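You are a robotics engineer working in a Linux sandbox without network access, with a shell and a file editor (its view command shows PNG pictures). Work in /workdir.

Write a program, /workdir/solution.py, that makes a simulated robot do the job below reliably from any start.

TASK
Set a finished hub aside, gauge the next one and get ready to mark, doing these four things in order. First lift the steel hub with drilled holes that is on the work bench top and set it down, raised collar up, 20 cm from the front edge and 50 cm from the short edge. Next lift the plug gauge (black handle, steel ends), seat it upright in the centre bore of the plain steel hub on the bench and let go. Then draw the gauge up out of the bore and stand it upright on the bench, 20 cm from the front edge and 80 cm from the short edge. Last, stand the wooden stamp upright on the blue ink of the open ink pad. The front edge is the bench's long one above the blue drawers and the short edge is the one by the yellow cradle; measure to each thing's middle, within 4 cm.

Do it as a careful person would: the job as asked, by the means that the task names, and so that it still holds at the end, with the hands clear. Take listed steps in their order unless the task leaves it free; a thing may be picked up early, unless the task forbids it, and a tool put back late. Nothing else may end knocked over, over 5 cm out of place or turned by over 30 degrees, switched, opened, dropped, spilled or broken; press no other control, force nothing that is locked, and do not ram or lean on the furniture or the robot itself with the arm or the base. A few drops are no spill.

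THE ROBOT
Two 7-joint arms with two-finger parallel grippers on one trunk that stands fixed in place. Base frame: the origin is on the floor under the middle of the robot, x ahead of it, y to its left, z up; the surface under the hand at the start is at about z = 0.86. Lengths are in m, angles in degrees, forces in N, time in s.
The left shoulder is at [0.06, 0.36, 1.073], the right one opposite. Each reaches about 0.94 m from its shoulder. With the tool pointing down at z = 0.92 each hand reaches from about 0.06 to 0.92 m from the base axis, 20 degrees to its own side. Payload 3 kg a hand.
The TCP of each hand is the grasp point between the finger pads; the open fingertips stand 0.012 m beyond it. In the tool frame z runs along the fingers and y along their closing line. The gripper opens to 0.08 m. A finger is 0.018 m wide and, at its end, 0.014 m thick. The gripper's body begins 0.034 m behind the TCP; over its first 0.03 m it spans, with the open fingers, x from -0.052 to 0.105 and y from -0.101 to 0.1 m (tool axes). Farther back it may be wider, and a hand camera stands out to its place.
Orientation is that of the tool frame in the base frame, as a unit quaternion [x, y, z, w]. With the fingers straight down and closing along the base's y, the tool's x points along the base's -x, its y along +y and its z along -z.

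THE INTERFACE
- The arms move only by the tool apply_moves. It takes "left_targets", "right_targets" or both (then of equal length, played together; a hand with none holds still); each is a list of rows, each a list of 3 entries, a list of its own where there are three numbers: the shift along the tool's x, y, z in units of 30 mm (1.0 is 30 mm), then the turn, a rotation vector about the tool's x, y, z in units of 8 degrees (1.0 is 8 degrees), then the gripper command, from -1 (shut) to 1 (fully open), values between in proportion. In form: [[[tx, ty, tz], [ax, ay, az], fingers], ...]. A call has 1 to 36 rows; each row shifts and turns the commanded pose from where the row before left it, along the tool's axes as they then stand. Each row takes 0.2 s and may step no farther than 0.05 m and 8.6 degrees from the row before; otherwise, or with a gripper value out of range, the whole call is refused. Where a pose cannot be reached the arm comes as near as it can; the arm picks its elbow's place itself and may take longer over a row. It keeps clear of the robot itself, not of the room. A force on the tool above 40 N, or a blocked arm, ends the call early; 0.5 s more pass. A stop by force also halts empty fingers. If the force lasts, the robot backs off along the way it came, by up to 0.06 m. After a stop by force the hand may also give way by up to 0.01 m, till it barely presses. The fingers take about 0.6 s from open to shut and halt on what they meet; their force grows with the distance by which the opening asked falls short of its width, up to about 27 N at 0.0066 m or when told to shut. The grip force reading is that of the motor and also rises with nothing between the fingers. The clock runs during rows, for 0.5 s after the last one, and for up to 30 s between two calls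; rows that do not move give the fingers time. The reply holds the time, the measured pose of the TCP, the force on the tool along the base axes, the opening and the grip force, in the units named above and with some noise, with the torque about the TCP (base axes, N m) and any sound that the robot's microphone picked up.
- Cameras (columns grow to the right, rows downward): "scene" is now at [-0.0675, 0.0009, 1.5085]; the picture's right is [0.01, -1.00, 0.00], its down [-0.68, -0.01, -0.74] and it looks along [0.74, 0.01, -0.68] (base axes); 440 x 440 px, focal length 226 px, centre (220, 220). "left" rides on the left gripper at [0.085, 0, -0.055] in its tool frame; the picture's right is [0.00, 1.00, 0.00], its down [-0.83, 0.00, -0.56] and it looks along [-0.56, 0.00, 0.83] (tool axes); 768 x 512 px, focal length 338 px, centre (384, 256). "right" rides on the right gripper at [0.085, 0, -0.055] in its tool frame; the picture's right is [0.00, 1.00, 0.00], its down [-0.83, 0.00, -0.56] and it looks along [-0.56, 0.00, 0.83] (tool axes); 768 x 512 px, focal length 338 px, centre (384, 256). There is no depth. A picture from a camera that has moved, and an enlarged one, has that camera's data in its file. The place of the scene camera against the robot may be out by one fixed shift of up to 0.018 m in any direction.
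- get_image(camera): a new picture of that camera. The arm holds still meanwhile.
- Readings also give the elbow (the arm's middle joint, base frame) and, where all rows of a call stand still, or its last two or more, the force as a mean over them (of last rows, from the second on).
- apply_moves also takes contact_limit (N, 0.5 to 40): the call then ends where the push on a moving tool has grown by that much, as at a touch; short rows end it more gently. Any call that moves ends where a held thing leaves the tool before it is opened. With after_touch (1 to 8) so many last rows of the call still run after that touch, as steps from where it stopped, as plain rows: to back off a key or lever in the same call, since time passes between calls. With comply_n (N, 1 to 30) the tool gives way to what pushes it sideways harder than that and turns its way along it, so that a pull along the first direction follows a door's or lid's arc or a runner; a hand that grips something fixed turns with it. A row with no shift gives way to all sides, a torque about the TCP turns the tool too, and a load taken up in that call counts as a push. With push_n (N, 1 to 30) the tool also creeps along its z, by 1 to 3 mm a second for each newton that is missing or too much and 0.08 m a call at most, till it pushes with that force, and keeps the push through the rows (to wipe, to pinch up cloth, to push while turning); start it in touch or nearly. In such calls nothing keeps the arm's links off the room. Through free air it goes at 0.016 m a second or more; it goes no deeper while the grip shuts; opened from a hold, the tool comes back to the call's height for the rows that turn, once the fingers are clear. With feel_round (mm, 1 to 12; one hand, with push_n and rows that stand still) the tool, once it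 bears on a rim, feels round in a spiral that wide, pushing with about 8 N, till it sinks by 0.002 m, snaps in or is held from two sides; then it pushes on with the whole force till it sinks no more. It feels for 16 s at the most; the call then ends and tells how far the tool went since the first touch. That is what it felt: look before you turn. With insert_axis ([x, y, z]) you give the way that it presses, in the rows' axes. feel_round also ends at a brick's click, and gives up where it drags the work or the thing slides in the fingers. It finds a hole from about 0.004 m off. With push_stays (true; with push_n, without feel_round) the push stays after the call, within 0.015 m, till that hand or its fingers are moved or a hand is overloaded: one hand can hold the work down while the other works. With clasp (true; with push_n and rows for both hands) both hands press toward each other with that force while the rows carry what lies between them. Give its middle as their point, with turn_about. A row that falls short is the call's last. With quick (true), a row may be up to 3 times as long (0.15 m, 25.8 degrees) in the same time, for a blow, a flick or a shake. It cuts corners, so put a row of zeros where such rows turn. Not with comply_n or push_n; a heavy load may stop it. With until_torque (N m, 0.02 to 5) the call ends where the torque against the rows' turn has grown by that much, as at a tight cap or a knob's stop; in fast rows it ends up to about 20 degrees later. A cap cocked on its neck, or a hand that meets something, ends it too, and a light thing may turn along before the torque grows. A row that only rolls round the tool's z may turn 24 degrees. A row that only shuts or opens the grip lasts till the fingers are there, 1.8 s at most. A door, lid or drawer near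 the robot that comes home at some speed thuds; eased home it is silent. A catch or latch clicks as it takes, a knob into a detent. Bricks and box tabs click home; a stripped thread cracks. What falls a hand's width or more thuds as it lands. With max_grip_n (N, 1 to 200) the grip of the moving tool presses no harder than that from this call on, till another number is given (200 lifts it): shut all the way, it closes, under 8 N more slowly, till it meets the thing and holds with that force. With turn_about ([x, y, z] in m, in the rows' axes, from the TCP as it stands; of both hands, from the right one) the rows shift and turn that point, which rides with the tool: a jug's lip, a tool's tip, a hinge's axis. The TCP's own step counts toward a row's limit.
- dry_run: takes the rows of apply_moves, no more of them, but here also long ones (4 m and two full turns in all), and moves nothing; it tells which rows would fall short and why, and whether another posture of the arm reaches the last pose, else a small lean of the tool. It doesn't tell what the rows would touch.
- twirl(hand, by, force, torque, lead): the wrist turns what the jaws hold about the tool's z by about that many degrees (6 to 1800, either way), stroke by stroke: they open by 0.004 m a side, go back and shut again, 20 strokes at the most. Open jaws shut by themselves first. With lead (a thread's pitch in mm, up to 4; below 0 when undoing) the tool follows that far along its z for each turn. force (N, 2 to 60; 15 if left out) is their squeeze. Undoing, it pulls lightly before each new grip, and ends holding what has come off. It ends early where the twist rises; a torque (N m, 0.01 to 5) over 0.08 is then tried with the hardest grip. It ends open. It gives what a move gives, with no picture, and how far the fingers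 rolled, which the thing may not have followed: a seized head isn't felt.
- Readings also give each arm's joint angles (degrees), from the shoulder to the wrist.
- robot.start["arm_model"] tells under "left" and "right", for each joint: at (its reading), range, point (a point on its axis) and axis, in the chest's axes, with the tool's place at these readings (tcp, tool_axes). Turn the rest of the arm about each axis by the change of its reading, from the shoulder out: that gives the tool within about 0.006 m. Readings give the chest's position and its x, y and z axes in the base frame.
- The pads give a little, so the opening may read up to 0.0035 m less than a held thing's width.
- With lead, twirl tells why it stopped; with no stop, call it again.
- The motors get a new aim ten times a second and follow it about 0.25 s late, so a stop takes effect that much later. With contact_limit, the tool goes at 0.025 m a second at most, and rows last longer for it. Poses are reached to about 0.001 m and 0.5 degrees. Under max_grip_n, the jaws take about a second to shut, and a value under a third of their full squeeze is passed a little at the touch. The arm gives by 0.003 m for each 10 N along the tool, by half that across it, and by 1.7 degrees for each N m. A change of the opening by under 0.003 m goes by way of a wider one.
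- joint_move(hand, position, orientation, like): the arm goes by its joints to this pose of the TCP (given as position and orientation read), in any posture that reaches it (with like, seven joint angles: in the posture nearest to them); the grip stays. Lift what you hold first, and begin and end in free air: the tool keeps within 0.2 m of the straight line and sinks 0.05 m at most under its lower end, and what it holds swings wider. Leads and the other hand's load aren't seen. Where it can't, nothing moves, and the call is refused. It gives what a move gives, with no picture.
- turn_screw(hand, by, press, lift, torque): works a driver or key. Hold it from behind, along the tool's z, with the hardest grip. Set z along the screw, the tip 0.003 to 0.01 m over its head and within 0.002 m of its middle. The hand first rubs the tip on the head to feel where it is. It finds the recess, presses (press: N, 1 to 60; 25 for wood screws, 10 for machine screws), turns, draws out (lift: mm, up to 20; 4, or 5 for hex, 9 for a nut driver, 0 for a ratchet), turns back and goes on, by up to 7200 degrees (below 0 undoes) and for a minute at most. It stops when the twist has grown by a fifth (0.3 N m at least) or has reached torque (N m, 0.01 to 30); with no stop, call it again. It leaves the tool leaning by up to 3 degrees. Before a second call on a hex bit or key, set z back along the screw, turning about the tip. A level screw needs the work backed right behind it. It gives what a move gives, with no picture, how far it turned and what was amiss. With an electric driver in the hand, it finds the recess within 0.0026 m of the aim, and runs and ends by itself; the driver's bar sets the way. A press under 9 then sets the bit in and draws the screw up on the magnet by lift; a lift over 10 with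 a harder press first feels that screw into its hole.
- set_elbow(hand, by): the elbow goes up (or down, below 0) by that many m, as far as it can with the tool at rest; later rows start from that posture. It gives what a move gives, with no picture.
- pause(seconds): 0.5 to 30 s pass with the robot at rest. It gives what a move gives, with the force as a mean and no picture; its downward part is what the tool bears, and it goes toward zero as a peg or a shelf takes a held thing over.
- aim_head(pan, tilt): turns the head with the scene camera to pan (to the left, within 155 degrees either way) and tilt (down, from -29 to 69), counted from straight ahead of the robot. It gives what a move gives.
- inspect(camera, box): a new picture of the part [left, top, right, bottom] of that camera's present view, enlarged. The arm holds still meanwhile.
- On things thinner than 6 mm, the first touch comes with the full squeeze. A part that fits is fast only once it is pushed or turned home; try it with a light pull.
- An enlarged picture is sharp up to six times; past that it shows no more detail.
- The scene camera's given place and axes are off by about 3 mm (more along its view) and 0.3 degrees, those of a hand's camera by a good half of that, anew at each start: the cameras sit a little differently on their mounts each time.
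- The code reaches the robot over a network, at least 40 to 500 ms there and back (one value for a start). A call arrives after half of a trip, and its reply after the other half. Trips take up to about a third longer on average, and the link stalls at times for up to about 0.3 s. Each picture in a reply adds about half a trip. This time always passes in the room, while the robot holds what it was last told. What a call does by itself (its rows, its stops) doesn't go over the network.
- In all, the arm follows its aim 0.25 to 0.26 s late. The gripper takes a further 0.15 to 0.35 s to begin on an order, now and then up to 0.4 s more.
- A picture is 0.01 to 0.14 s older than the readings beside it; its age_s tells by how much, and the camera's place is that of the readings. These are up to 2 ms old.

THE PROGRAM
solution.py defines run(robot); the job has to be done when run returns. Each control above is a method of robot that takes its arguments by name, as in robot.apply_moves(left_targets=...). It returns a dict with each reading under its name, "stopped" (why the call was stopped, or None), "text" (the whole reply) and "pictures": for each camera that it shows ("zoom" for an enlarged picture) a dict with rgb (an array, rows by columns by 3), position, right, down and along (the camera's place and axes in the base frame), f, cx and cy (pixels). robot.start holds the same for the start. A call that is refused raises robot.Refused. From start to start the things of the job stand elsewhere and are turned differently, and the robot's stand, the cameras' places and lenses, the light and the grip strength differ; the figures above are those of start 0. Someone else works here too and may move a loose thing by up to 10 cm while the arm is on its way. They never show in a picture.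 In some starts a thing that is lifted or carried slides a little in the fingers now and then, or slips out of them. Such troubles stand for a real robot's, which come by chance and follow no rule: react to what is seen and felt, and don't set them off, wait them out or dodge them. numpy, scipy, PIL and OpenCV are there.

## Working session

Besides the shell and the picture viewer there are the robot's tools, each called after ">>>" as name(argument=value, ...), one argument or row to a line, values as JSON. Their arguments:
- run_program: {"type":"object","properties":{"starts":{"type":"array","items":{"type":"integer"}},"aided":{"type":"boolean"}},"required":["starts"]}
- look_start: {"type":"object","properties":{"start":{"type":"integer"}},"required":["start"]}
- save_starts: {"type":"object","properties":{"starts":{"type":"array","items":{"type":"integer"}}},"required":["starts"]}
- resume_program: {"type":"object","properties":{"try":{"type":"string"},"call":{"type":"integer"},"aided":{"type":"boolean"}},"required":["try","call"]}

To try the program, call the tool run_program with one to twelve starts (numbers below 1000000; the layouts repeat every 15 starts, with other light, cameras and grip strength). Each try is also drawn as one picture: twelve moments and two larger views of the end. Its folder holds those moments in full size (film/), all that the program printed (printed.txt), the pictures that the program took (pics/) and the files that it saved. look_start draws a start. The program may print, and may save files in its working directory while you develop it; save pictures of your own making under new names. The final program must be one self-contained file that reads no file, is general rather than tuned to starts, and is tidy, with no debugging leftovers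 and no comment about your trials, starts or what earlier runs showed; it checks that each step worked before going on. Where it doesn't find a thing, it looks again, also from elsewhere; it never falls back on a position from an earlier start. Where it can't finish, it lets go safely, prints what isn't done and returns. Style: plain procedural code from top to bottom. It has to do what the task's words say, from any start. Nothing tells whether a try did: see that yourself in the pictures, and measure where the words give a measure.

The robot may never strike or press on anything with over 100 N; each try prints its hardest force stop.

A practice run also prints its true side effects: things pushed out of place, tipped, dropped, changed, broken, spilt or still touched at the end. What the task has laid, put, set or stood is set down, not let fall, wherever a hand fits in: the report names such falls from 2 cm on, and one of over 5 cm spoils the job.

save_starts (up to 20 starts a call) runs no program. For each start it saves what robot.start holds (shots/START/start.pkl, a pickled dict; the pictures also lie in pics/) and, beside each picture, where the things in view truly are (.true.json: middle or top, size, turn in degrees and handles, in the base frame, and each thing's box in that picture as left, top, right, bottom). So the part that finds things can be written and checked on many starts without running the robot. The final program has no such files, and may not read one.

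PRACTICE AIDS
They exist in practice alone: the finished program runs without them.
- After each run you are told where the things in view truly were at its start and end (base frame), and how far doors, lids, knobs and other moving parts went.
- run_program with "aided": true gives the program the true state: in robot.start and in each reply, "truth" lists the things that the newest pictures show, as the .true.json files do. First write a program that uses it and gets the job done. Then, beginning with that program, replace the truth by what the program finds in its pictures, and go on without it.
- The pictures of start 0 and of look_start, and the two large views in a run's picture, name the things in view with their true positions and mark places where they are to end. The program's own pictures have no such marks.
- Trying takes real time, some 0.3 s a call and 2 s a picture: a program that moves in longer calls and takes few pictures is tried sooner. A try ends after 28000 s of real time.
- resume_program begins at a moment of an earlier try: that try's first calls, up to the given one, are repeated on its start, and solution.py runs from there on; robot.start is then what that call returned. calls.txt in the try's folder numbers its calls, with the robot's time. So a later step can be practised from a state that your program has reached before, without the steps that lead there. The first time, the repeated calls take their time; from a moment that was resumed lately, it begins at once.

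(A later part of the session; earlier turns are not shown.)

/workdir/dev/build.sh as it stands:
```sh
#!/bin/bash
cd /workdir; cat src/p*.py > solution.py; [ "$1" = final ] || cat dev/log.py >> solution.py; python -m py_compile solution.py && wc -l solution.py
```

View /workdir/runs/046_start95/film.png

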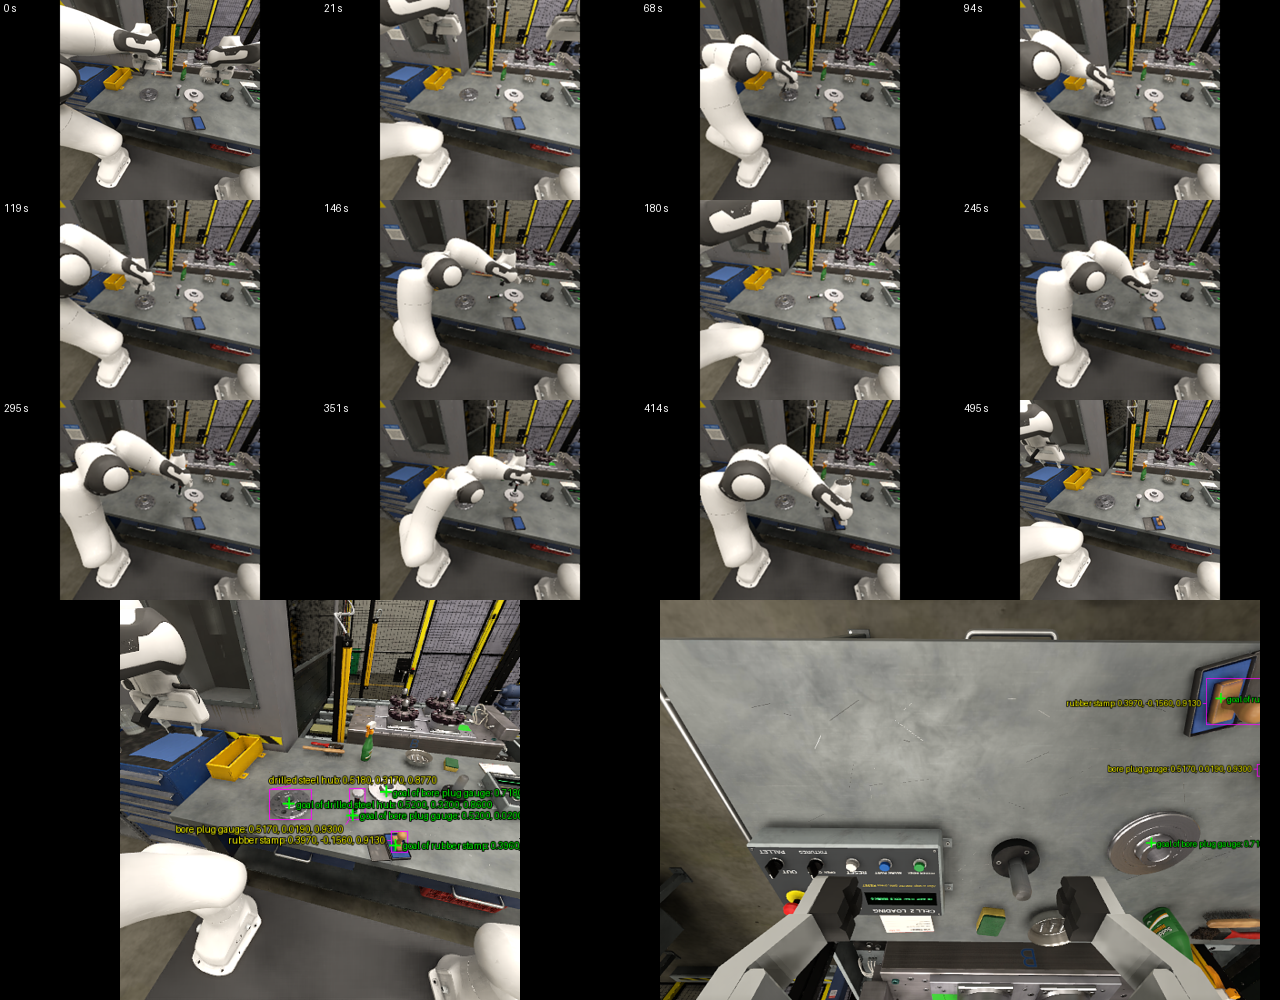

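View /workdir/runs/046_start90/film.png

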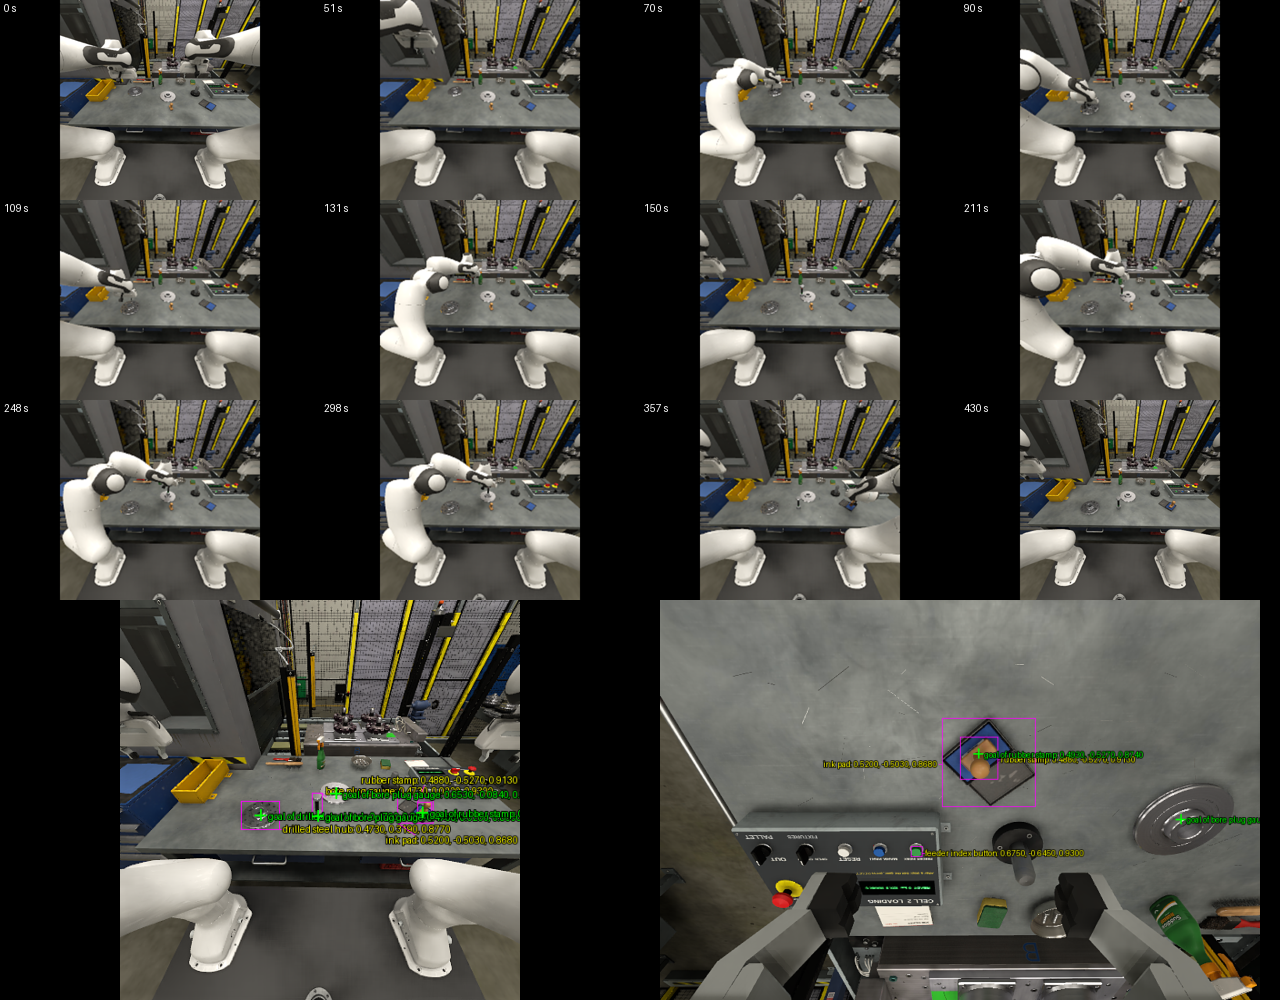

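```bash
cd /workdir && ls runs/046_start95 && cut -c1-220 runs/046_start95/calls.txt | sed -n 40,125p
```

```text
calls.txt
film
film.png
pics
printed.txt
solution.py
40 130.3 s get_image
41 132.9 s apply_moves
42 133.4 s get_image
43 137.6 s apply_moves
44 139.9 s apply_moves
45 142.3 s apply_moves
46 143.2 s dry_run
47 146.2 s apply_moves
48 148.3 s pause
49 152.1 s apply_moves
50 153.8 s apply_moves
51 160.0 s apply_moves
52 163.7 s apply_moves
53 164.1 s get_image
54 164.9 s get_image
55 168.9 s apply_moves
56 169.3 s get_image
57 170.1 s get_image
58 172.9 s apply_moves
59 173.5 s get_image
60 174.2 s get_image
61 176.6 s apply_moves
62 177.0 s get_image
63 177.8 s get_image
64 180.1 s apply_moves
65 180.6 s get_image
66 181.3 s get_image
67 215.1 s apply_moves
68 215.6 s dry_run
69 223.7 s apply_moves
70 225.5 s apply_moves
71 226.0 s get_image
72 229.2 s apply_moves
73 229.7 s get_image
74 234.7 s apply_moves
75 236.9 s apply_moves
76 245.1 s apply_moves
77 248.5 s apply_moves
78 248.9 s get_image
79 251.7 s dry_run
80 253.8 s apply_moves
81 255.5 s apply_moves
82 257.3 s apply_moves
83 262.4 s apply_moves
84 264.0 s apply_moves
85 265.3 s apply_moves
86 269.5 s apply_moves
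87 270.1 s get_image
88 277.6 s dry_run
89 281.9 s apply_moves
90 282.4 s get_image
91 285.1 s apply_moves
92 285.5 s get_image
93 289.8 s apply_moves
94 291.9 s apply_moves
95 294.2 s apply_moves
96 295.3 s dry_run
97 297.6 s apply_moves
98 299.8 s apply_moves
99 300.3 s get_image
100 304.4 s apply_moves
101 308.5 s apply_moves
102 309.9 s apply_moves
103 312.4 s apply_moves
104 317.2 s apply_moves
105 318.8 s apply_moves
106 320.2 s apply_moves
107 323.9 s apply_moves
108 324.4 s get_image
109 332.5 s dry_run
110 334.2 s apply_moves
111 334.7 s get_image
112 337.6 s apply_moves
113 338.0 s get_image
114 342.2 s apply_moves
115 344.2 s apply_moves
116 346.5 s apply_moves
117 348.8 s apply_moves
118 351.0 s apply_moves
119 353.2 s apply_moves
120 355.4 s apply_moves
121 357.0 s apply_moves
122 357.5 s get_image
123 360.7 s apply_moves
124 361.9 s dry_run
125 366.3 s apply_moves
```

>>> run_program(
  starts=[96,97,98,99,100,101,102,103],
)

```text
start 96: the program ran to its end; ended at 387 s after 147 calls; force stops 0; side effects: none; picture: runs/047_start96/film.png
truly, at the start (base frame, m): drilled steel hub middle [0.727, 0.317, 0.877], turned 166.0 degrees; work bench top [0.79, -0.2, 0.86], turned -90.0 degrees; bore plug gauge middle [0.657, 0.076, 0.93], turned 14.0 degrees; hub bore top [0.814, -0.182, 0.86], turned 46.0 degrees; rubber stamp middle [0.441, -0.065, 0.899], turned -88.0 degrees; ink pad top [0.518, -0.4, 0.874], turned 89.0 degrees; ink pad middle [0.482, -0.399, 0.868], turned 89.0 degrees; plain steel hub middle [0.814, -0.182, 0.877], turned 86.0 degrees; left bench drawer middle [0.541, 0.3, 0.731], slid to 0.0 (shut 0.0, open 0.34); right bench drawer middle [0.541, -0.42, 0.731], slid to 0.0 (shut 0.0, open 0.34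); small spray bottle trigger middle [1.011, 0.07, 1.04], turned to -0.0 degrees (shut 0.0, open 20.0)
truly, at the end (base frame, m): drilled steel hub middle [0.571, 0.37, 0.877], turned 166.0 degrees; work bench top [0.79, -0.2, 0.86], turned -90.0 degrees; bore plug gauge middle [0.569, 0.068, 0.93], turned 14.0 degrees; hub bore top [0.814, -0.182, 0.86], turned 46.0 degrees; rubber stamp middle [0.521, -0.401, 0.913], turned -91.0 degrees; ink pad top [0.518, -0.4, 0.874], turned 89.0 degrees; ink pad middle [0.482, -0.399, 0.868], turned 89.0 degrees
truly, parts that move: left bench drawer slides from 0 (shut) to 340 (open) mm: 0 at the start, 0 to 0 on the way, 0 at the end; right bench drawer slides from 0 (shut) to 340 (open) mm: 0 at the start, 0 to 0 on the way, 0 at the end; small spray bottle trigger turns from 0 (shut) to 20 (open) degrees: -0 at the start, -0 to -0 on the way, -0 at the end; feeder index button slides from 0 (shut) to 4 (open) mm: -0 at the start, -0 to -0 on the way, -0 at the end; mark button slides from 0 (shut) to 4 (open) mm: -0 at the start, -0 to -0 on the way, -0 at the end; reset button slides from 0 (shut) to 4 (open) mm: -0 at the start, -0 to -0 on the way, -0 at the end
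Trying to stand the gauge on the bench: the gauge is not in the fingers
All four steps are done.

start 97: the program ran to its end; ended at 283 s after 116 calls; force stops 0; side effects: none; picture: runs/047_start97/film.png
truly, at the start (base frame, m): drilled steel hub middle [0.764, 0.398, 0.877], turned 94.0 degrees; work bench top [0.69, -0.3, 0.86], turned -90.0 degrees; bore plug gauge middle [0.535, 0.12, 0.93], turned 132.0 degrees; hub bore top [0.706, -0.068, 0.86], turned -8.0 degrees; rubber stamp middle [0.617, -0.243, 0.899], turned 88.0 degrees; ink pad top [0.475, -0.362, 0.874], turned 35.0 degrees; ink pad middle [0.454, -0.332, 0.868], turned 35.0 degrees; plain steel hub middle [0.706, -0.068, 0.877], turned 32.0 degrees; left bench drawer middle [0.441, 0.2, 0.731], slid to 0.0 (shut 0.0, open 0.34)
truly, at the end (base frame, m): drilled steel hub middle [0.474, 0.27, 0.877], turned 94.0 degrees; work bench top [0.69, -0.3, 0.86], turned -90.0 degrees; bore plug gauge middle [0.473, -0.03, 0.93], turned 132.0 degrees; hub bore top [0.706, -0.068, 0.86], turned -8.0 degrees; rubber stamp middle [0.473, -0.36, 0.913], turned 34.0 degrees; ink pad top [0.475, -0.362, 0.874], turned 35.0 degrees; ink pad middle [0.454, -0.332, 0.868], turned 35.0 degrees
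truly, parts that move: left bench drawer slides from 0 (shut) to 340 (open) mm: 0 at the start, 0 to 0 on the way, 0 at the end; small spray bottle trigger turns from 0 (shut) to 20 (open) degrees: -0 at the start, -0 to -0 on the way, -0 at the end; right bench drawer slides from 0 (shut) to 340 (open) mm: 0 at the start, 0 to 0 on the way, 0 at the end; feeder index button slides from 0 (shut) to 4 (open) mm: -0 at the start, -0 to -0 on the way, -0 at the end
All four steps are done.

start 98: the program ran to its end; ended at 372 s after 147 calls; force stops 0; side effects: none; picture: runs/047_start98/film.png
truly, at the start (base frame, m): drilled steel hub middle [0.728, 0.063, 0.877], turned 118.0 degrees; work bench top [0.74, -0.3, 0.86], turned -90.0 degrees; bore plug gauge middle [0.55, -0.077, 0.93], turned -104.0 degrees; hub bore top [0.733, -0.323, 0.86], turned -164.0 degrees; rubber stamp middle [0.563, -0.15, 0.899], turned 83.0 degrees; ink pad top [0.571, -0.543, 0.874], turned 93.0 degrees; plain steel hub middle [0.733, -0.323, 0.877], turned -124.0 degrees; ink pad middle [0.535, -0.545, 0.868], turned 93.0 degrees; left bench drawer middle [0.491, 0.2, 0.731], slid to 0.0 (shut 0.0, open 0.34); feeder index button middle [0.725, -0.695, 0.93], slid to -0.0 (shut 0.0, open 0.004); right bench drawer middle [0.491, -0.52, 0.731], slid to 0.0 (shut 0.0, open 0.34)
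truly, at the end (base frame, m): drilled steel hub middle [0.52, 0.273, 0.877], turned 119.0 degrees; work bench top [0.74, -0.3, 0.86], turned -90.0 degrees; bore plug gauge middle [0.52, -0.027, 0.93], turned -104.0 degrees; hub bore top [0.733, -0.323, 0.86], turned -164.0 degrees; rubber stamp middle [0.569, -0.543, 0.913], turned 93.0 degrees; ink pad top [0.571, -0.543, 0.874], turned 93.0 degrees; ink pad middle [0.535, -0.545, 0.868], turned 93.0 degrees
truly, parts that move: left bench drawer slides from 0 (shut) to 340 (open) mm: 0 at the start, 0 to 0 on the way, 0 at the end; feeder index button slides from 0 (shut) to 4 (open) mm: -0 at the start, -0 to -0 on the way, -0 at the end; right bench drawer slides from 0 (shut) to 340 (open) mm: 0 at the start, 0 to 0 on the way, 0 at the end; small spray bottle trigger turns from 0 (shut) to 20 (open) degrees: -0 at the start, -0 to -0 on the way, -0 at the end; fixture clamp switch turns from 0 (shut) to 90 (open) degrees: 0 at the start, 0 to 0 on the way, 0 at the end; main switch turns from 0 (shut) to 90 (open) degrees: 90 at the start, 90 to 90 on the way, 90 at the end
Trying to stand the gauge on the bench: the gauge is not in the fingers
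All four steps are done.

start 99: the program ran to its end; ended at 399 s after 147 calls; force stops 0; side effects: none; picture: runs/047_start99/film.png
truly, at the start (base frame, m): drilled steel hub middle [0.818, 0.273, 0.877], turned -33.0 degrees; work bench top [0.79, -0.2, 0.86], turned -90.0 degrees; bore plug gauge middle [0.74, 0.038, 0.93], turned 148.0 degrees; hub bore top [0.873, -0.152, 0.86], turned 51.0 degrees; rubber stamp middle [0.635, -0.248, 0.899], turned 106.0 degrees; ink pad top [0.506, -0.234, 0.874], turned 106.0 degrees; ink pad middle [0.471, -0.244, 0.868], turned 106.0 degrees; left bench drawer middle [0.541, 0.3, 0.731], slid to 0.0 (shut 0.0, open 0.34)
truly, at the end (base frame, m): drilled steel hub middle [0.571, 0.371, 0.877], turned -32.0 degrees; work bench top [0.79, -0.2, 0.86], turned -90.0 degrees; bore plug gauge middle [0.57, 0.07, 0.93], turned 146.0 degrees; hub bore top [0.874, -0.153, 0.86], turned 51.0 degrees; rubber stamp middle [0.507, -0.235, 0.913], turned 106.0 degrees; ink pad top [0.506, -0.234, 0.874], turned 106.0 degrees
truly, parts that move: left bench drawer slides from 0 (shut) to 340 (open) mm: 0 at the start, 0 to 0 on the way, 0 at the end; small spray bottle trigger turns from 0 (shut) to 20 (open) degrees: -0 at the start, -0 to -0 on the way, -0 at the end; right bench drawer slides from 0 (shut) to 340 (open) mm: 0 at the start, 0 to 0 on the way, 0 at the end; feeder index button slides from 0 (shut) to 4 (open) mm: -0 at the start, -0 to -0 on the way, -0 at the end; mark button slides from 0 (shut) to 4 (open) mm: -0 at the start, -0 to -0 on the way, -0 at the end
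Trying to stand the gauge on the bench: the gauge is not in the fingers
While drawing back: stopped in row 1 (right hand): the held thing left the tool; the commanded pose is now the measured one
All four steps are done.

start 100: the program ran to its end; ended at 552 s after 228 calls; force stops 0; side effects: none; picture: runs/047_start100/film.png
truly, at the start (base frame, m): drilled steel hub middle [0.757, 0.254, 0.877], turned -167.0 degrees; work bench top [0.79, -0.2, 0.86], turned -90.0 degrees; bore plug gauge middle [0.969, 0.195, 0.93], turned 55.0 degrees; hub bore top [0.852, -0.2, 0.86], turned -38.0 degrees; rubber stamp middle [0.704, -0.002, 0.899], turned -32.0 degrees; ink pad top [0.556, -0.384, 0.874], turned 100.0 degrees; ink pad middle [0.52, -0.39, 0.868], turned 100.0 degrees; plain steel hub middle [0.852, -0.2, 0.877], turned 2.0 degrees; left bench drawer middle [0.541, 0.3, 0.731], slid to 0.0 (shut 0.0, open 0.34)
truly, at the end (base frame, m): drilled steel hub middle [0.575, 0.367, 0.877], turned -166.0 degrees; work bench top [0.79, -0.2, 0.86], turned -90.0 degrees; bore plug gauge middle [0.57, 0.068, 0.93], turned 74.0 degrees; hub bore top [0.852, -0.2, 0.86], turned -38.0 degrees; rubber stamp middle [0.552, -0.385, 0.913], turned -79.0 degrees; ink pad top [0.555, -0.384, 0.874], turned 100.0 degrees; ink pad middle [0.519, -0.391, 0.868], turned 100.0 degrees
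truly, parts that move: left bench drawer slides from 0 (shut) to 340 (open) mm: 0 at the start, 0 to 0 on the way, 0 at the end; small spray bottle trigger turns from 0 (shut) to 20 (open) degrees: -0 at the start, -0 to -0 on the way, -0 at the end; feeder index button slides from 0 (shut) to 4 (open) mm: -0 at the start, -0 to -0 on the way, -0 at the end; right bench drawer slides from 0 (shut) to 340 (open) mm: 0 at the start, 0 to 0 on the way, 0 at the end; mark button slides from 0 (shut) to 4 (open) mm: -0 at the start, -0 to -0 on the way, -0 at the end; reset button slides from 0 (shut) to 4 (open) mm: -0 at the start, -0 to -0 on the way, -0 at the end
Trying to stand the gauge on the bench: the gauge is not in the fingers
Trying to stand the stamp on the ink: the stamp is not in the fingers
Trying to stand the stamp on the ink: a hand fell short of its pose
While drawing back: a hand fell short of its pose
While drawing back: a hand fell short of its pose
All four steps are done.

start 101: the program ran to its end; ended at 311 s after 118 calls; force stops 0; side effects: none; picture: runs/047_start101/film.png
truly, at the start (base frame, m): drilled steel hub middle [0.691, 0.463, 0.877], turned -105.0 degrees; work bench top [0.69, -0.25, 0.86], turned -90.0 degrees; bore plug gauge middle [0.537, 0.109, 0.93], turned -15.0 degrees; hub bore top [0.762, 0.156, 0.86], turned 135.0 degrees; rubber stamp middle [0.443, -0.08, 0.899], turned -68.0 degrees; ink pad top [0.378, -0.235, 0.874], turned 172.0 degrees; ink pad middle [0.373, -0.271, 0.868], turned 172.0 degrees; left bench drawer middle [0.441, 0.25, 0.731], slid to 0.0 (shut 0.0, open 0.34); plain steel hub middle [0.762, 0.156, 0.877], turned 176.0 degrees
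truly, at the end (base frame, m): drilled steel hub middle [0.47, 0.319, 0.877], turned -104.0 degrees; work bench top [0.69, -0.25, 0.86], turned -90.0 degrees; bore plug gauge middle [0.47, 0.017, 0.93], turned -16.0 degrees; hub bore top [0.762, 0.156, 0.86], turned 135.0 degrees; rubber stamp middle [0.381, -0.239, 0.913], turned -8.0 degrees; ink pad top [0.378, -0.235, 0.874], turned 172.0 degrees; feeder index button middle [0.675, -0.645, 0.93], slid to -0.0 (shut 0.0, open 0.004)
truly, parts that move: left bench drawer slides from 0 (shut) to 340 (open) mm: 0 at the start, 0 to 0 on the way, 0 at the end; feeder index button slides from 0 (shut) to 4 (open) mm: -0 at the start, -0 to -0 on the way, -0 at the end; small spray bottle trigger turns from 0 (shut) to 20 (open) degrees: -0 at the start, -0 to -0 on the way, -0 at the end; right bench drawer slides from 0 (shut) to 340 (open) mm: 0 at the start, 0 to 0 on the way, 0 at the end
All four steps are done.

start 102: the program ran to its end; ended at 283 s after 119 calls; force stops 0; side effects: none; picture: runs/047_start102/film.png
truly, at the start (base frame, m): drilled steel hub middle [0.724, 0.408, 0.877], turned -34.0 degrees; work bench top [0.74, -0.3, 0.86], turned -90.0 degrees; bore plug gauge middle [0.796, 0.166, 0.93], turned 68.0 degrees; hub bore top [0.783, -0.012, 0.86], turned 62.0 degrees; rubber stamp middle [0.402, -0.105, 0.899], turned -79.0 degrees; ink pad top [0.571, -0.404, 0.874], turned 18.0 degrees; plain steel hub middle [0.783, -0.012, 0.877], turned 102.0 degrees; ink pad middle [0.56, -0.369, 0.868], turned 18.0 degrees; small spray bottle trigger middle [0.961, -0.03, 1.04], turned to -0.0 degrees (shut 0.0, open 20.0); small spray bottle middle [0.99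, -0.04, 0.972], turned -20.0 degrees; left bench drawer middle [0.491, 0.2, 0.731], slid to 0.0 (shut 0.0, open 0.34)
truly, at the end (base frame, m): drilled steel hub middle [0.519, 0.268, 0.877], turned -34.0 degrees; work bench top [0.74, -0.3, 0.86], turned -90.0 degrees; bore plug gauge middle [0.518, -0.032, 0.93], turned 67.0 degrees; hub bore top [0.783, -0.012, 0.86], turned 62.0 degrees; rubber stamp middle [0.573, -0.402, 0.913], turned -163.0 degrees; ink pad top [0.571, -0.404, 0.874], turned 18.0 degrees
truly, parts that move: small spray bottle trigger turns from 0 (shut) to 20 (open) degrees: -0 at the start, -0 to -0 on the way, -0 at the end; left bench drawer slides from 0 (shut) to 340 (open) mm: 0 at the start, 0 to 0 on the way, 0 at the end; right bench drawer slides from 0 (shut) to 340 (open) mm: 0 at the start, 0 to 0 on the way, 0 at the end; feeder index button slides from 0 (shut) to 4 (open) mm: -0 at the start, -0 to -0 on the way, -0 at the end; mark button slides from 0 (shut) to 4 (open) mm: -0 at the start, -0 to -0 on the way, -0 at the end
All four steps are done.

start 103: the program ran to its end; ended at 375 s after 149 calls; force stops 0; side effects: none; picture: runs/047_start103/film.png
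truly, at the start (base frame, m): drilled steel hub middle [0.704, 0.16, 0.877], turned 166.0 degrees; work bench top [0.69, -0.25, 0.86], turned -90.0 degrees; bore plug gauge middle [0.606, -0.028, 0.93], turned 167.0 degrees; hub bore top [0.779, -0.257, 0.86], turned -37.0 degrees; rubber stamp middle [0.617, -0.259, 0.899], turned 105.0 degrees; ink pad top [0.362, -0.344, 0.874], turned -74.0 degrees; ink pad middle [0.397, -0.334, 0.868], turned -74.0 degrees; plain steel hub middle [0.779, -0.257, 0.877], turned 3.0 degrees; feeder index button middle [0.675, -0.645, 0.93], slid to -0.0 (shut 0.0, open 0.004); small spray bottle trigger middle [0.911, 0.02, 1.04], turned to -0.0 degrees (shut 0.0, open 20.0); right bench drawer middle [0.441, -0.47, 0.731], slid to 0.0 (shut 0.0, open 0.34); mark button middle [0.675, -0.718, 0.93], slid to -0.0 (shut 0.0, open 0.004); wire brush middle [0.94, 0.27, 0.88], turned -87.0 degrees
truly, at the end (base frame, m): drilled steel hub middle [0.472, 0.318, 0.877], turned 166.0 degrees; work bench top [0.69, -0.25, 0.86], turned -90.0 degrees; bore plug gauge middle [0.469, 0.017, 0.93], turned 164.0 degrees; hub bore top [0.779, -0.257, 0.86], turned -37.0 degrees; rubber stamp middle [0.363, -0.345, 0.913], turned 106.0 degrees; ink pad top [0.362, -0.344, 0.874], turned -74.0 degrees; ink pad middle [0.397, -0.334, 0.868], turned -74.0 degrees; feeder index button middle [0.675, -0.645, 0.93], slid to -0.0 (shut 0.0, open 0.004)
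truly, parts that move: feeder index button slides from 0 (shut) to 4 (open) mm: -0 at the start, -0 to -0 on the way, -0 at the end; small spray bottle trigger turns from 0 (shut) to 20 (open) degrees: -0 at the start, -0 to -0 on the way, -0 at the end; right bench drawer slides from 0 (shut) to 340 (open) mm: 0 at the start, 0 to 0 on the way, 0 at the end; mark button slides from 0 (shut) to 4 (open) mm: -0 at the start, -0 to -0 on the way, -0 at the end; left bench drawer slides from 0 (shut) to 340 (open) mm: 0 at the start, 0 to 0 on the way, 0 at the end
Trying to stand the gauge on the bench: the gauge is not in the fingers
All four steps are done.
```

```bash
cd /workdir && cat src/p5_robot.py src/p6_plans.py
```

```text
# ---------------------------------------------------------------- moving and looking

# Left position, right position and lean: two views of the bench's front, three for stereo.
SURVEY = [((0.38, 0.56, 1.25), (0.38, -0.16, 1.25), -12),
          ((0.40, 0.20, 1.28), (0.40, -0.42, 1.28), -4),
          ((0.43, 0.36, 1.27), (0.43, -0.23, 1.27), 24),
          ((0.47, 0.28, 1.32), (0.47, -0.31, 1.32), 24),
          ((0.50, 0.36, 1.37), (0.50, -0.23, 1.37), 24)]
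SURVEY_OFFSETS = [(0, 0, 0), (-0.05, -0.07, -0.02), (0.04, 0.07, 0.02)]
SEARCH_REACH = 0.7


def measured(job, hand):
    reading = job["reading"]
    return np.array(reading[hand + "_position"]), Rotation.from_quat(reading[hand + "_orientation"]).as_matrix()


def joint_angles(job, hand):
    return np.radians(job["reading"][hand + "_joint angles"])


def finger_gap(job, hand):
    return job["reading"][hand + "_finger_gap"]


def held_pose(job):
    return compose(job["aim"][job["held"]["hand"]], job["held"]["pose"])


def still_held(job):
    """Whether something keeps the fingers from going all the way."""
    hand = job["held"]["hand"]
    if job["grip"][hand] == OPEN:
        return finger_gap(job, hand) < 0.035
    return finger_gap(job, hand) > 0.008 and job["reading"][hand + "_grip_force"] > 5


def check_grip(job):
    if job["held"] and not still_held(job):
        job["reading"] = job["robot"].pause(seconds=1.0)
        if not still_held(job):
            name, place = job["held"]["name"], on_bench(held_pose(job)[0])
            job["things"][name], job["held"] = {"origin": place, "rotation": np.eye(3)}, None
            raise Trouble(f"the {name} is not in the fingers")


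def rows_along(start, path, grip):
    rows = []
    for pose in path:
        shift, rotation = compose(inverse(start), pose)
        rows.append([(shift / 0.03).tolist(),
                     (Rotation.from_matrix(rotation).as_rotvec(degrees=True) / 8).tolist(), grip])
        start = pose
    return rows


def follow(job, paths, **options):
    """Move the hands along their paths. Returns whether a touch ended the move."""
    soft = "comply_n" in options or "push_n" in options
    length = max(map(len, paths.values()))
    for first in range(0, length, 36):
        parts = {hand: (path + path[-1:] * (length - len(path)))[first:first + 36] for hand, path in paths.items()}
        rows = {hand + "_targets": rows_along(job["aim"][hand], part, job["grip"][hand])
                for hand, part in parts.items()}
        job["reading"] = job["robot"].apply_moves(**rows, **options)
        stopped = job["reading"]["stopped"]
        reached = {hand: measured(job, hand) for hand in parts}
        goals = {hand: part[-1] for hand, part in parts.items()}
        astray = not soft and any(np.linalg.norm(reached[hand][0] - goal[0]) > 0.025
                                  or Rotation.from_matrix(reached[hand][1].T @ goal[1]).magnitude() > np.radians(5)
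                                  for hand, goal in goals.items())
        job["aim"].update(reached if stopped or astray or soft else goals)
        check_grip(job)
        if stopped and "as much as was asked" in stopped:
            return True
        if stopped or astray:
            raise Trouble(stopped or "a hand fell short of its pose")
    return False


def move(job, hand, goal, step=0.028, **options):
    return follow(job, {hand: line(job["arms"][hand], job["aim"][hand], goal, step) + [goal]}, **options)


def move_exactly(job, hand, goal, step=0.028, **options):
    """Move from where the hand is measured to be, which takes out what it has fallen short by."""
    job["aim"][hand] = measured(job, hand)
    return move(job, hand, goal, step, **options)


def creep(job, hand, path, push, **options):
    """Play a short path while the tool creeps down until it pushes that hard; up if the push is below 0."""
    way = job["aim"][hand][1].T @ UP * -np.sign(push)
    follow(job, {hand: path}, push_n=abs(push), insert_axis=way.tolist(), **options)


def set_grip(job, hand, grip):
    if job["grip"][hand] != grip:
        job["grip"][hand] = grip
        follow(job, {hand: [job["aim"][hand]]})


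def borne_weight(job, hand):
    job["reading"] = job["robot"].pause(seconds=0.5)
    return -job["reading"][hand + "_mean force"][2]


def in_reach(job, hand, path):
    """The robot's own verdict on a path from where the hand is."""
    picked = [path[i] for i in np.unique(np.linspace(0, len(path) - 1, 34).round().astype(int))]
    try:
        reply = job["robot"].dry_run(**{hand + "_targets": rows_along(job["aim"][hand], picked, job["grip"][hand])})
    except job["robot"].Refused:
        return True
    return "short" not in reply["text"]


def park(job, hand):
    """Take an empty hand out of the way, and untwist the arm if its shoulder has wound up."""
    arm, rest = job["arms"][hand], rest_pose(hand)
    if np.linalg.norm(job["aim"][hand][0] - rest[0]) > 0.01:
        follow(job, {hand: travel_path(arm, job["aim"][hand], rest)})
        if abs(joint_angles(job, hand)[2]) > np.radians(60):
            try:
                job["reading"] = job["robot"].joint_move(
                    hand=hand, position=rest[0].tolist(), like=np.degrees(arm["at"]).tolist(),
                    orientation=Rotation.from_matrix(rest[1]).as_quat().tolist())
                job["aim"][hand] = measured(job, hand)
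            except job["robot"].Refused:
                print(f"The {hand} arm keeps its posture.")


def take_view(job, hand):
    picture = job["robot"].get_image(camera=hand)["pictures"][hand]
    return make_view(picture, finger_gap(job, hand), job["lens"][hand])


def find(name, views, middle, reach, floors):
    if name.endswith("hub"):
        hubs = [hub for hub in find_hubs(views, middle, reach) if (hub["holes"] > 0.2) == (name == "drilled hub")]
        return dict(hubs[0], rotation=np.eye(3)) if hubs else None
    if name == "ink":
        return find_ink(views, middle, reach)
    return (find_gauge if name == "gauge" else find_stamp)(views, middle, reach, floors)


def find_again(job, name, view):
    """Find a thing anew in a view; returns how far it is from where it was thought to be."""
    known = job["things"][name]
    found = find(name, [view], known["origin"], 0.14, known.get("floors", ON_BENCH))
    if found is None:
        raise Trouble(f"the {name} is not in sight where it was")
    job["things"][name] = found
    return flat_distance(found["origin"], known["origin"])


def survey_views(job, offset):
    views = {hand: [] for hand in HANDS}
    for *positions, lean in SURVEY:
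        goals = [(np.add(position, offset), tool_rotation(0, lean)) for position in positions]
        follow(job, {hand: line(job["arms"][hand], job["aim"][hand], goal) + [goal]
                     for hand, goal in zip(HANDS, goals)})
        for hand in HANDS:
            views[hand].append(take_view(job, hand))
    return views


def search(job, name, views):
    """Find a thing round the place where it was last known to be, or else anywhere on the bench."""
    known = job["things"].get(name)
    near = known and find(name, views, known["origin"], 0.25, FLOORS.get(name))
    if near and (near.get("floors", ON_BENCH) == ON_BENCH or beneath({"things": {**job["things"], name: near}}, name)):
        return near
    return find(name, views, on_bench((SEARCH_REACH, 0)), SEARCH_REACH, ON_BENCH)


def look_over_bench(job, names):
    """One round of views. Returns those of the named things that it shows, and points on all that stands there."""
    views = survey_views(job, SURVEY_OFFSETS[job["surveys"] % len(SURVEY_OFFSETS)])
    if job["surveys"] == 0:
        for hand in HANDS:
            job["lens"][hand].update(calibrate_lens(views[hand], job["lens"][hand]))
            views[hand] = [make_view(view["picture"], view["gap"], job["lens"][hand]) for view in views[hand]]
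    job["surveys"] += 1
    job["bench"] = job.get("bench") or find_bench([views[hand][0] for hand in HANDS])
    points = [confirmed(stereo_points(views[hand][3], views[hand][2::2]), views[hand][3],
                        views[hand][:2] + views[other_hand(hand)]) for hand in HANDS]
    found = {name: search(job, name, views["left"] + views["right"]) for name in names}
    return {name: thing for name, thing in found.items() if thing}, np.vstack(points)


def survey(job, wanted):
    """Look over the bench with both hands, from other places too if a wanted thing is missing."""
    job["unseen"] = THINGS
    for _ in SURVEY_OFFSETS:
        found, points = look_over_bench(job, job["unseen"])
        job["things"].update(found)
        job["field"] = distance_field(height_map(points, thing_spheres(job, ())))
        job["unseen"] = [name for name in job["unseen"] if name not in found]
        missing = [name for name in wanted if name in job["unseen"]] + ([] if job["bench"] else ["bench's edges"])
        if not missing:
            return
    raise Trouble("not found: " + ", ".join(missing))



# ---------------------------------------------------------------- choosing grasps and routes

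OVER_COLLAR = 0.047

# Extra height and sideways detour of a carry.
ROUTES = [(0, 0), (0, 0.07), (0, -0.07), (0, 0.15), (0, -0.15), (0.035, 0), (0.08, 0), (0.15, 0)]

# How far a lying thing is lifted before it is tipped upright, and the shifts that it may make meanwhile.
# The gauge would swing down in the pads, so its foot stays on the bench.
RAISINGS = {"gauge": (0.002, [np.zeros(3)]), "stamp": (0.02, [np.zeros(3), *circle(0.11, 0.0, 6)])}


def thing_pose(job, name):
    return job["things"][name]["origin"], job["things"][name]["rotation"]


def upright(job, name):
    return job["things"][name]["rotation"][2, 2] > 0.9


def grip_point(job, name):
    origin, rotation = thing_pose(job, name)
    point = origin + GRIPS[name]["height"] * rotation[:, 2]
    return on_bench(point, max(point[2] - BENCH_Z, 0.019))


def beneath(job, name):
    """The things on or in which a thing may be resting."""
    ends = (job["things"][name]["origin"], grip_point(job, name))
    return [other for other in ("drilled hub", "plain hub", "ink") if other in job["things"] and other != name
            and min(flat_distance(end, job["things"][other]["origin"]) for end in ends) < HUB_RADIUS + 0.015]


def backed_off(pose):
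    """The pose from which the hand comes at a grasp, and from which it sees the thing."""
    lean = angle_between(pose[1][:, 2], -UP)
    return shifted(pose, -(0.08 + lean / 700) * pose[1][:, 2])


def grasp_options(job, hand, name):
    """Grasps of a thing, each with a cost. A lying one is gripped from its top end."""
    origin, rotation = thing_pose(job, name)
    if upright(job, name):
        radial, leans = bearing(origin - job["arms"][hand]["points"][0]), GRIPS[name]["leans"]
        tools = [(tool_rotation(radial + way, lean), abs(way) / 60 + 4 * abs(lean - leans[0]) / np.ptp(leans))
                 for way, lean in itertools.product(range(-105, 106, 15), leans)]
    else:
        ways = (0, -15, 15, -30, 30) if name == "stamp" else (0,)
        tools = [(tool_rotation(bearing(-rotation[:, 2]) + way, lean, spin), abs(way) / 8 + abs(lean - 35) / 20)
                 for way, lean, spin in itertools.product(ways, (5, 15, 25, 35, 45), (0, 180))]
    point = grip_point(job, name)
    return [{"hand": hand, "grasp": (point, tool), "middle": origin, "cost": cost,
             "held": compose(inverse((point, tool)), (origin, rotation))} for tool, cost in tools]


def cheapest(options, costs):
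    for option, cost in zip(options, costs):
        option["cost"] += cost
    return sorted([option for option in options if option["cost"] < 100], key=lambda option: option["cost"])


def best_grasps(job, hand, name):
    arm = job["arms"][hand]
    options = grasp_options(job, hand, name)
    for option in options:
        hover = backed_off(option["grasp"])
        option["approach"] = travel_path(arm, job["aim"][hand], hover) + line(arm, hover, option["grasp"])
    costs, angles = rate(job, hand, [option["approach"] for option in options], joint_angles(job, hand),
                         name, beneath(job, name))
    return cheapest([dict(option, angles=end) for option, end in zip(options, angles)], costs)


def rate_routes(job, name, routes, supports):
    if not routes:
        return []
    loads = np.array([placed(SPHERES[name.split()[-1]], route["held"]) for route in routes])
    costs, _ = rate(job, routes[0]["hand"], [route["carry"] + route["ending"] for route in routes],
                    np.array([route["angles"] for route in routes]), name, beneath(job, name) + supports, loads)
    return cheapest(routes, costs)


def best_carries(job, name, starts, target):
    """Routes from some starts to above a target, cheapest first.

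    A target has its place, the things that it lies on or in, the height from which to set down,
    and for a thing that is to be aligned, the direction of its long side.
    """
    routes = []
    on_hub = any(other.endswith("hub") for other in beneath(job, name))
    height = max(target["place"][2] + target["above"], BENCH_Z + OVER_COLLAR * on_hub)
    for start in starts:
        spins = [(spin, abs(spin) / 60) for spin in range(-120, 121, 20)]
        if "along" in target:
            square = target["along"] - bearing((start["grasp"][1] @ start["held"][1])[:, 0])
            spins = [(spin + off, abs(spin) / 120 + abs(off) / 8) for spin in (square % 180, square % 180 - 180)
                     for off in (0, -12, 12)]
        for (spin, cost), (extra, detour) in itertools.product(spins, ROUTES):
            path = carry_path(start["grasp"], start["middle"], target["place"] + target["above"] * UP,
                              spin, max(height - start["middle"][2], 0) + extra, detour)
            routes.append(dict(start, carry=path, ending=[shifted(path[-1], -target["above"] * UP)] * 2,
                               cost=start["cost"] + cost + 40 * extra + 6 * abs(detour)))
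    return rate_routes(job, name, routes, target["on"])


def best_raisings(job, name, starts):
    """Ways to tip a lying thing upright from some starts, cheapest first."""
    routes, floor, (rise, shifts) = [], job["things"][name]["floors"][0][0], RAISINGS[name]
    for start, spin, shift in itertools.product(starts, range(-180, 181, 30), shifts):
        raising = (floor, rise, spin, shift)
        path = raising_path(start["grasp"], thing_pose(job, name), *raising)
        if over_bench(job["bench"], path[-1][0], 0.06):
            routes.append(dict(start, raising=raising, carry=path, ending=[shifted(path[-1], -(rise + 0.01) * UP)] * 2,
                               cost=start["cost"] + abs(spin) / 60 + 10 * np.linalg.norm(shift)))
    return rate_routes(job, name, routes, [])


def plan_transfer(job, name, target):
    """The best hand, grasp and route that take a thing to a target or, if it lies, raise it; or None."""
    plans, standing = [], upright(job, name)
    for hand in HANDS:
        ends = [grip_point(job, name), target["place"]] if standing else [grip_point(job, name)]
        if max(flat_distance(end, job["arms"][hand]["points"][0]) for end in ends) < 0.95:
            grasps = best_grasps(job, hand, name)
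            if standing:
                routes = best_carries(job, name, grasps[:6], target) or best_carries(job, name, grasps[6:30], target)
            else:
                routes = best_raisings(job, name, grasps)
            plans += list({id(route["grasp"]): route for route in routes[::-1]}.values())
    for plan in sorted(plans, key=lambda plan: plan["cost"])[:12]:
        park(job, other_hand(plan["hand"]))
        if in_reach(job, plan["hand"], plan["approach"] + plan["carry"] + plan["ending"]):
            return plan
    return None


def bench_target(job, name, wish, reach):
    """A target on the bench, near a wished place, where a thing has room."""
    steps = np.linspace(-reach, reach, 15)
    spots = level_grid(wish[0] + steps, wish[1] + steps, 0.0).reshape(-1, 3)
    away = np.linalg.norm((spots - wish)[:, :2], axis=1)
    spheres = SPHERES[name.split()[-1]]
    room = (clearance(job, spots[:, None] + spheres[:, :3], thing_spheres(job, [name])) - spheres[:, 3]).min(1)
    allowed = (away <= reach + 1e-6) & over_bench(job["bench"], spots, 0.08)
    merit = np.minimum(room, min(reach, 0.05)) - 0.4 * away + allowed
    return {"place": spots[np.argmax(merit)], "on": [], "above": 0.054 if name.endswith("hub") else 0.026}
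```

View /workdir/runs/047_start100/film.png

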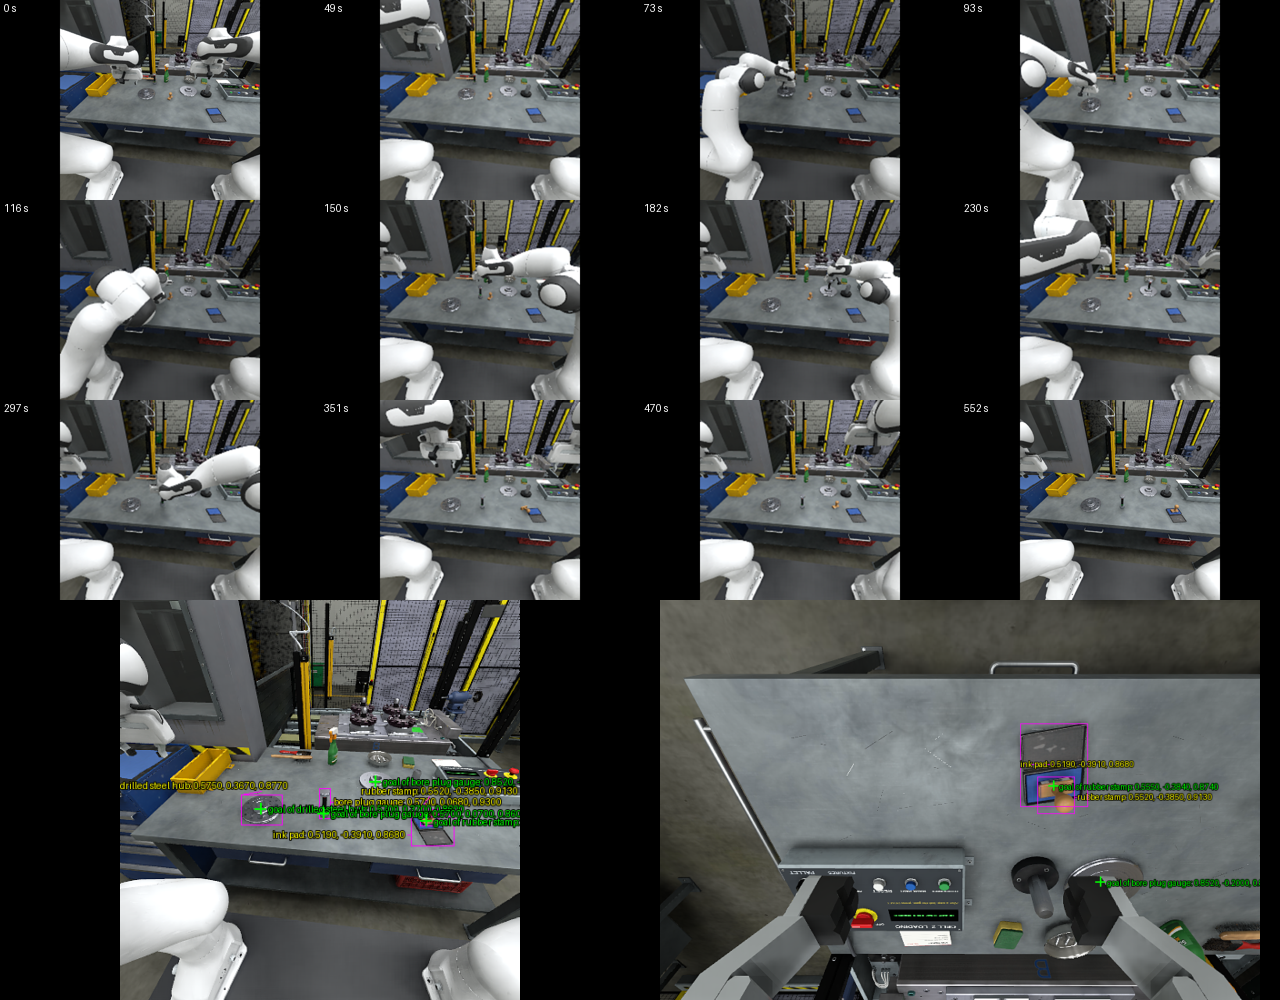

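```bash
cd /workdir && for s in 96 98 99 100 103; do echo "== $s"; awk '{printf "%s:%s:%s ", $1,$2,substr($4,1,3)}' runs/047_start$s/calls.txt | fold -w 4000 | sed 's/:app/ /g; s/:get/G/g; s/:dry/D/g; s/:pau/PAUSE/g' | grep -o '.\{0,170\}PAUSE.\{0,30\}' | tail -n +2; done; ls runs/047_start100/pics | head -80 | tr '\n' ' '; ls runs/047_start100/film
```

```text
== 96
G 59:168.5D 60:171.9  61:172.2G 62:174.3  63:174.6G 64:178.4  65:180.4  66:182.4  67:184.4  68:186.4  69:188.4  70:189.7  71:190.0G 72:193.7  73:194.3D 74:199.2  75:201.0PAUSE 76:204.5  77:206.1  78:211.8 
== 98
G 59:153.5D 60:157.0  61:157.3G 62:159.6  63:159.8G 64:163.4  65:165.3  66:167.2  67:169.2  68:171.2  69:173.2  70:174.6  71:174.8G 72:178.2  73:178.8D 74:186.4  75:188.1PAUSE 76:191.7  77:193.4  78:198.6 
== 99
  59:167.6G 60:171.0D 61:174.3  62:174.8G 63:177.2  64:177.7G 65:181.6  66:183.8  67:186.0  68:188.3  69:190.4  70:191.8  71:192.4G 72:194.9  73:195.7D 74:201.4  75:203.3PAUSE 76:204.5  77:208.2  78:210.1 
== 100
  70:176.8  71:180.3  72:181.6  73:182.6  74:186.1  75:186.3G 76:188.7D 77:192.0  78:192.2G 79:194.3  80:194.5G 81:198.0  82:199.9  83:201.8  84:203.6  85:206.3  86:208.0PAUSE 87:211.4  88:212.9  89:218.0 
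300.6  125:305.8  126:307.0  127:308.0  128:311.5  129:311.6G 130:315.9D 131:319.4  132:319.5G 133:321.8  134:321.9G 135:325.5  136:326.8  137:327.1D 138:332.8  139:334.4PAUSE 140:337.7  141:339.1  142:342
== 103
  54:151.6  55:156.2  56:158.0  57:159.1  58:162.5  59:162.6G 60:165.6D 61:168.9  62:169.0G 63:171.2  64:171.3G 65:174.8  66:176.8  67:178.6  68:180.5  69:183.5  70:185.1PAUSE 71:188.6  72:190.0  73:194.7 
000_left.json 000_left.png 000_right.json 000_right.png 000_scene.json 000_scene.png 002_left.json 002_left.png 003_right.json 003_right.png 006_left.json 006_left.png 007_right.json 007_right.png 009_left.json 009_left.png 010_right.json 010_right.png 013_left.json 013_left.png 014_right.json 014_right.png 016_left.json 016_left.png 017_right.json 017_right.png 023_left.json 023_left.png 025_left.json 025_left.png 046_left.json 046_left.png 050_left.json 050_left.png 052_left.json 052_left.png 059_left.json 059_left.png 067_left.json 067_left.png 075_right.json 075_right.png 077_right.json 077_right.png 085_right.json 085_right.png 095_right.json 095_right.png 099_right.json 099_right.png 101_right.json 101_right.png 114_left.json 114_left.png 115_right.json 115_right.png 117_left.json 117_left.png 118_right.json 118_right.png 120_left.json 120_left.png 121_right.json 121_right.png 124_left.json 124_left.png 125_right.json 125_right.png 127_left.json 127_left.png 128_right.json 128_right.png 133_right.json 133_right.png 135_right.json 135_right.png 144_right.json 144_right.png 149_right.json 149_right.png 00_0s.png
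01_49s.png
02_73s.png
03_93s.png
04_116s.png
05_150s.png
06_182s.png
07_230s.png
08_297s.png
09_351s.png
10_470s.png
11_552s.png
```

```bash
cd /workdir && cp solution.py final_v46.py && dev/build.sh
```

```text
1803 solution.py
```

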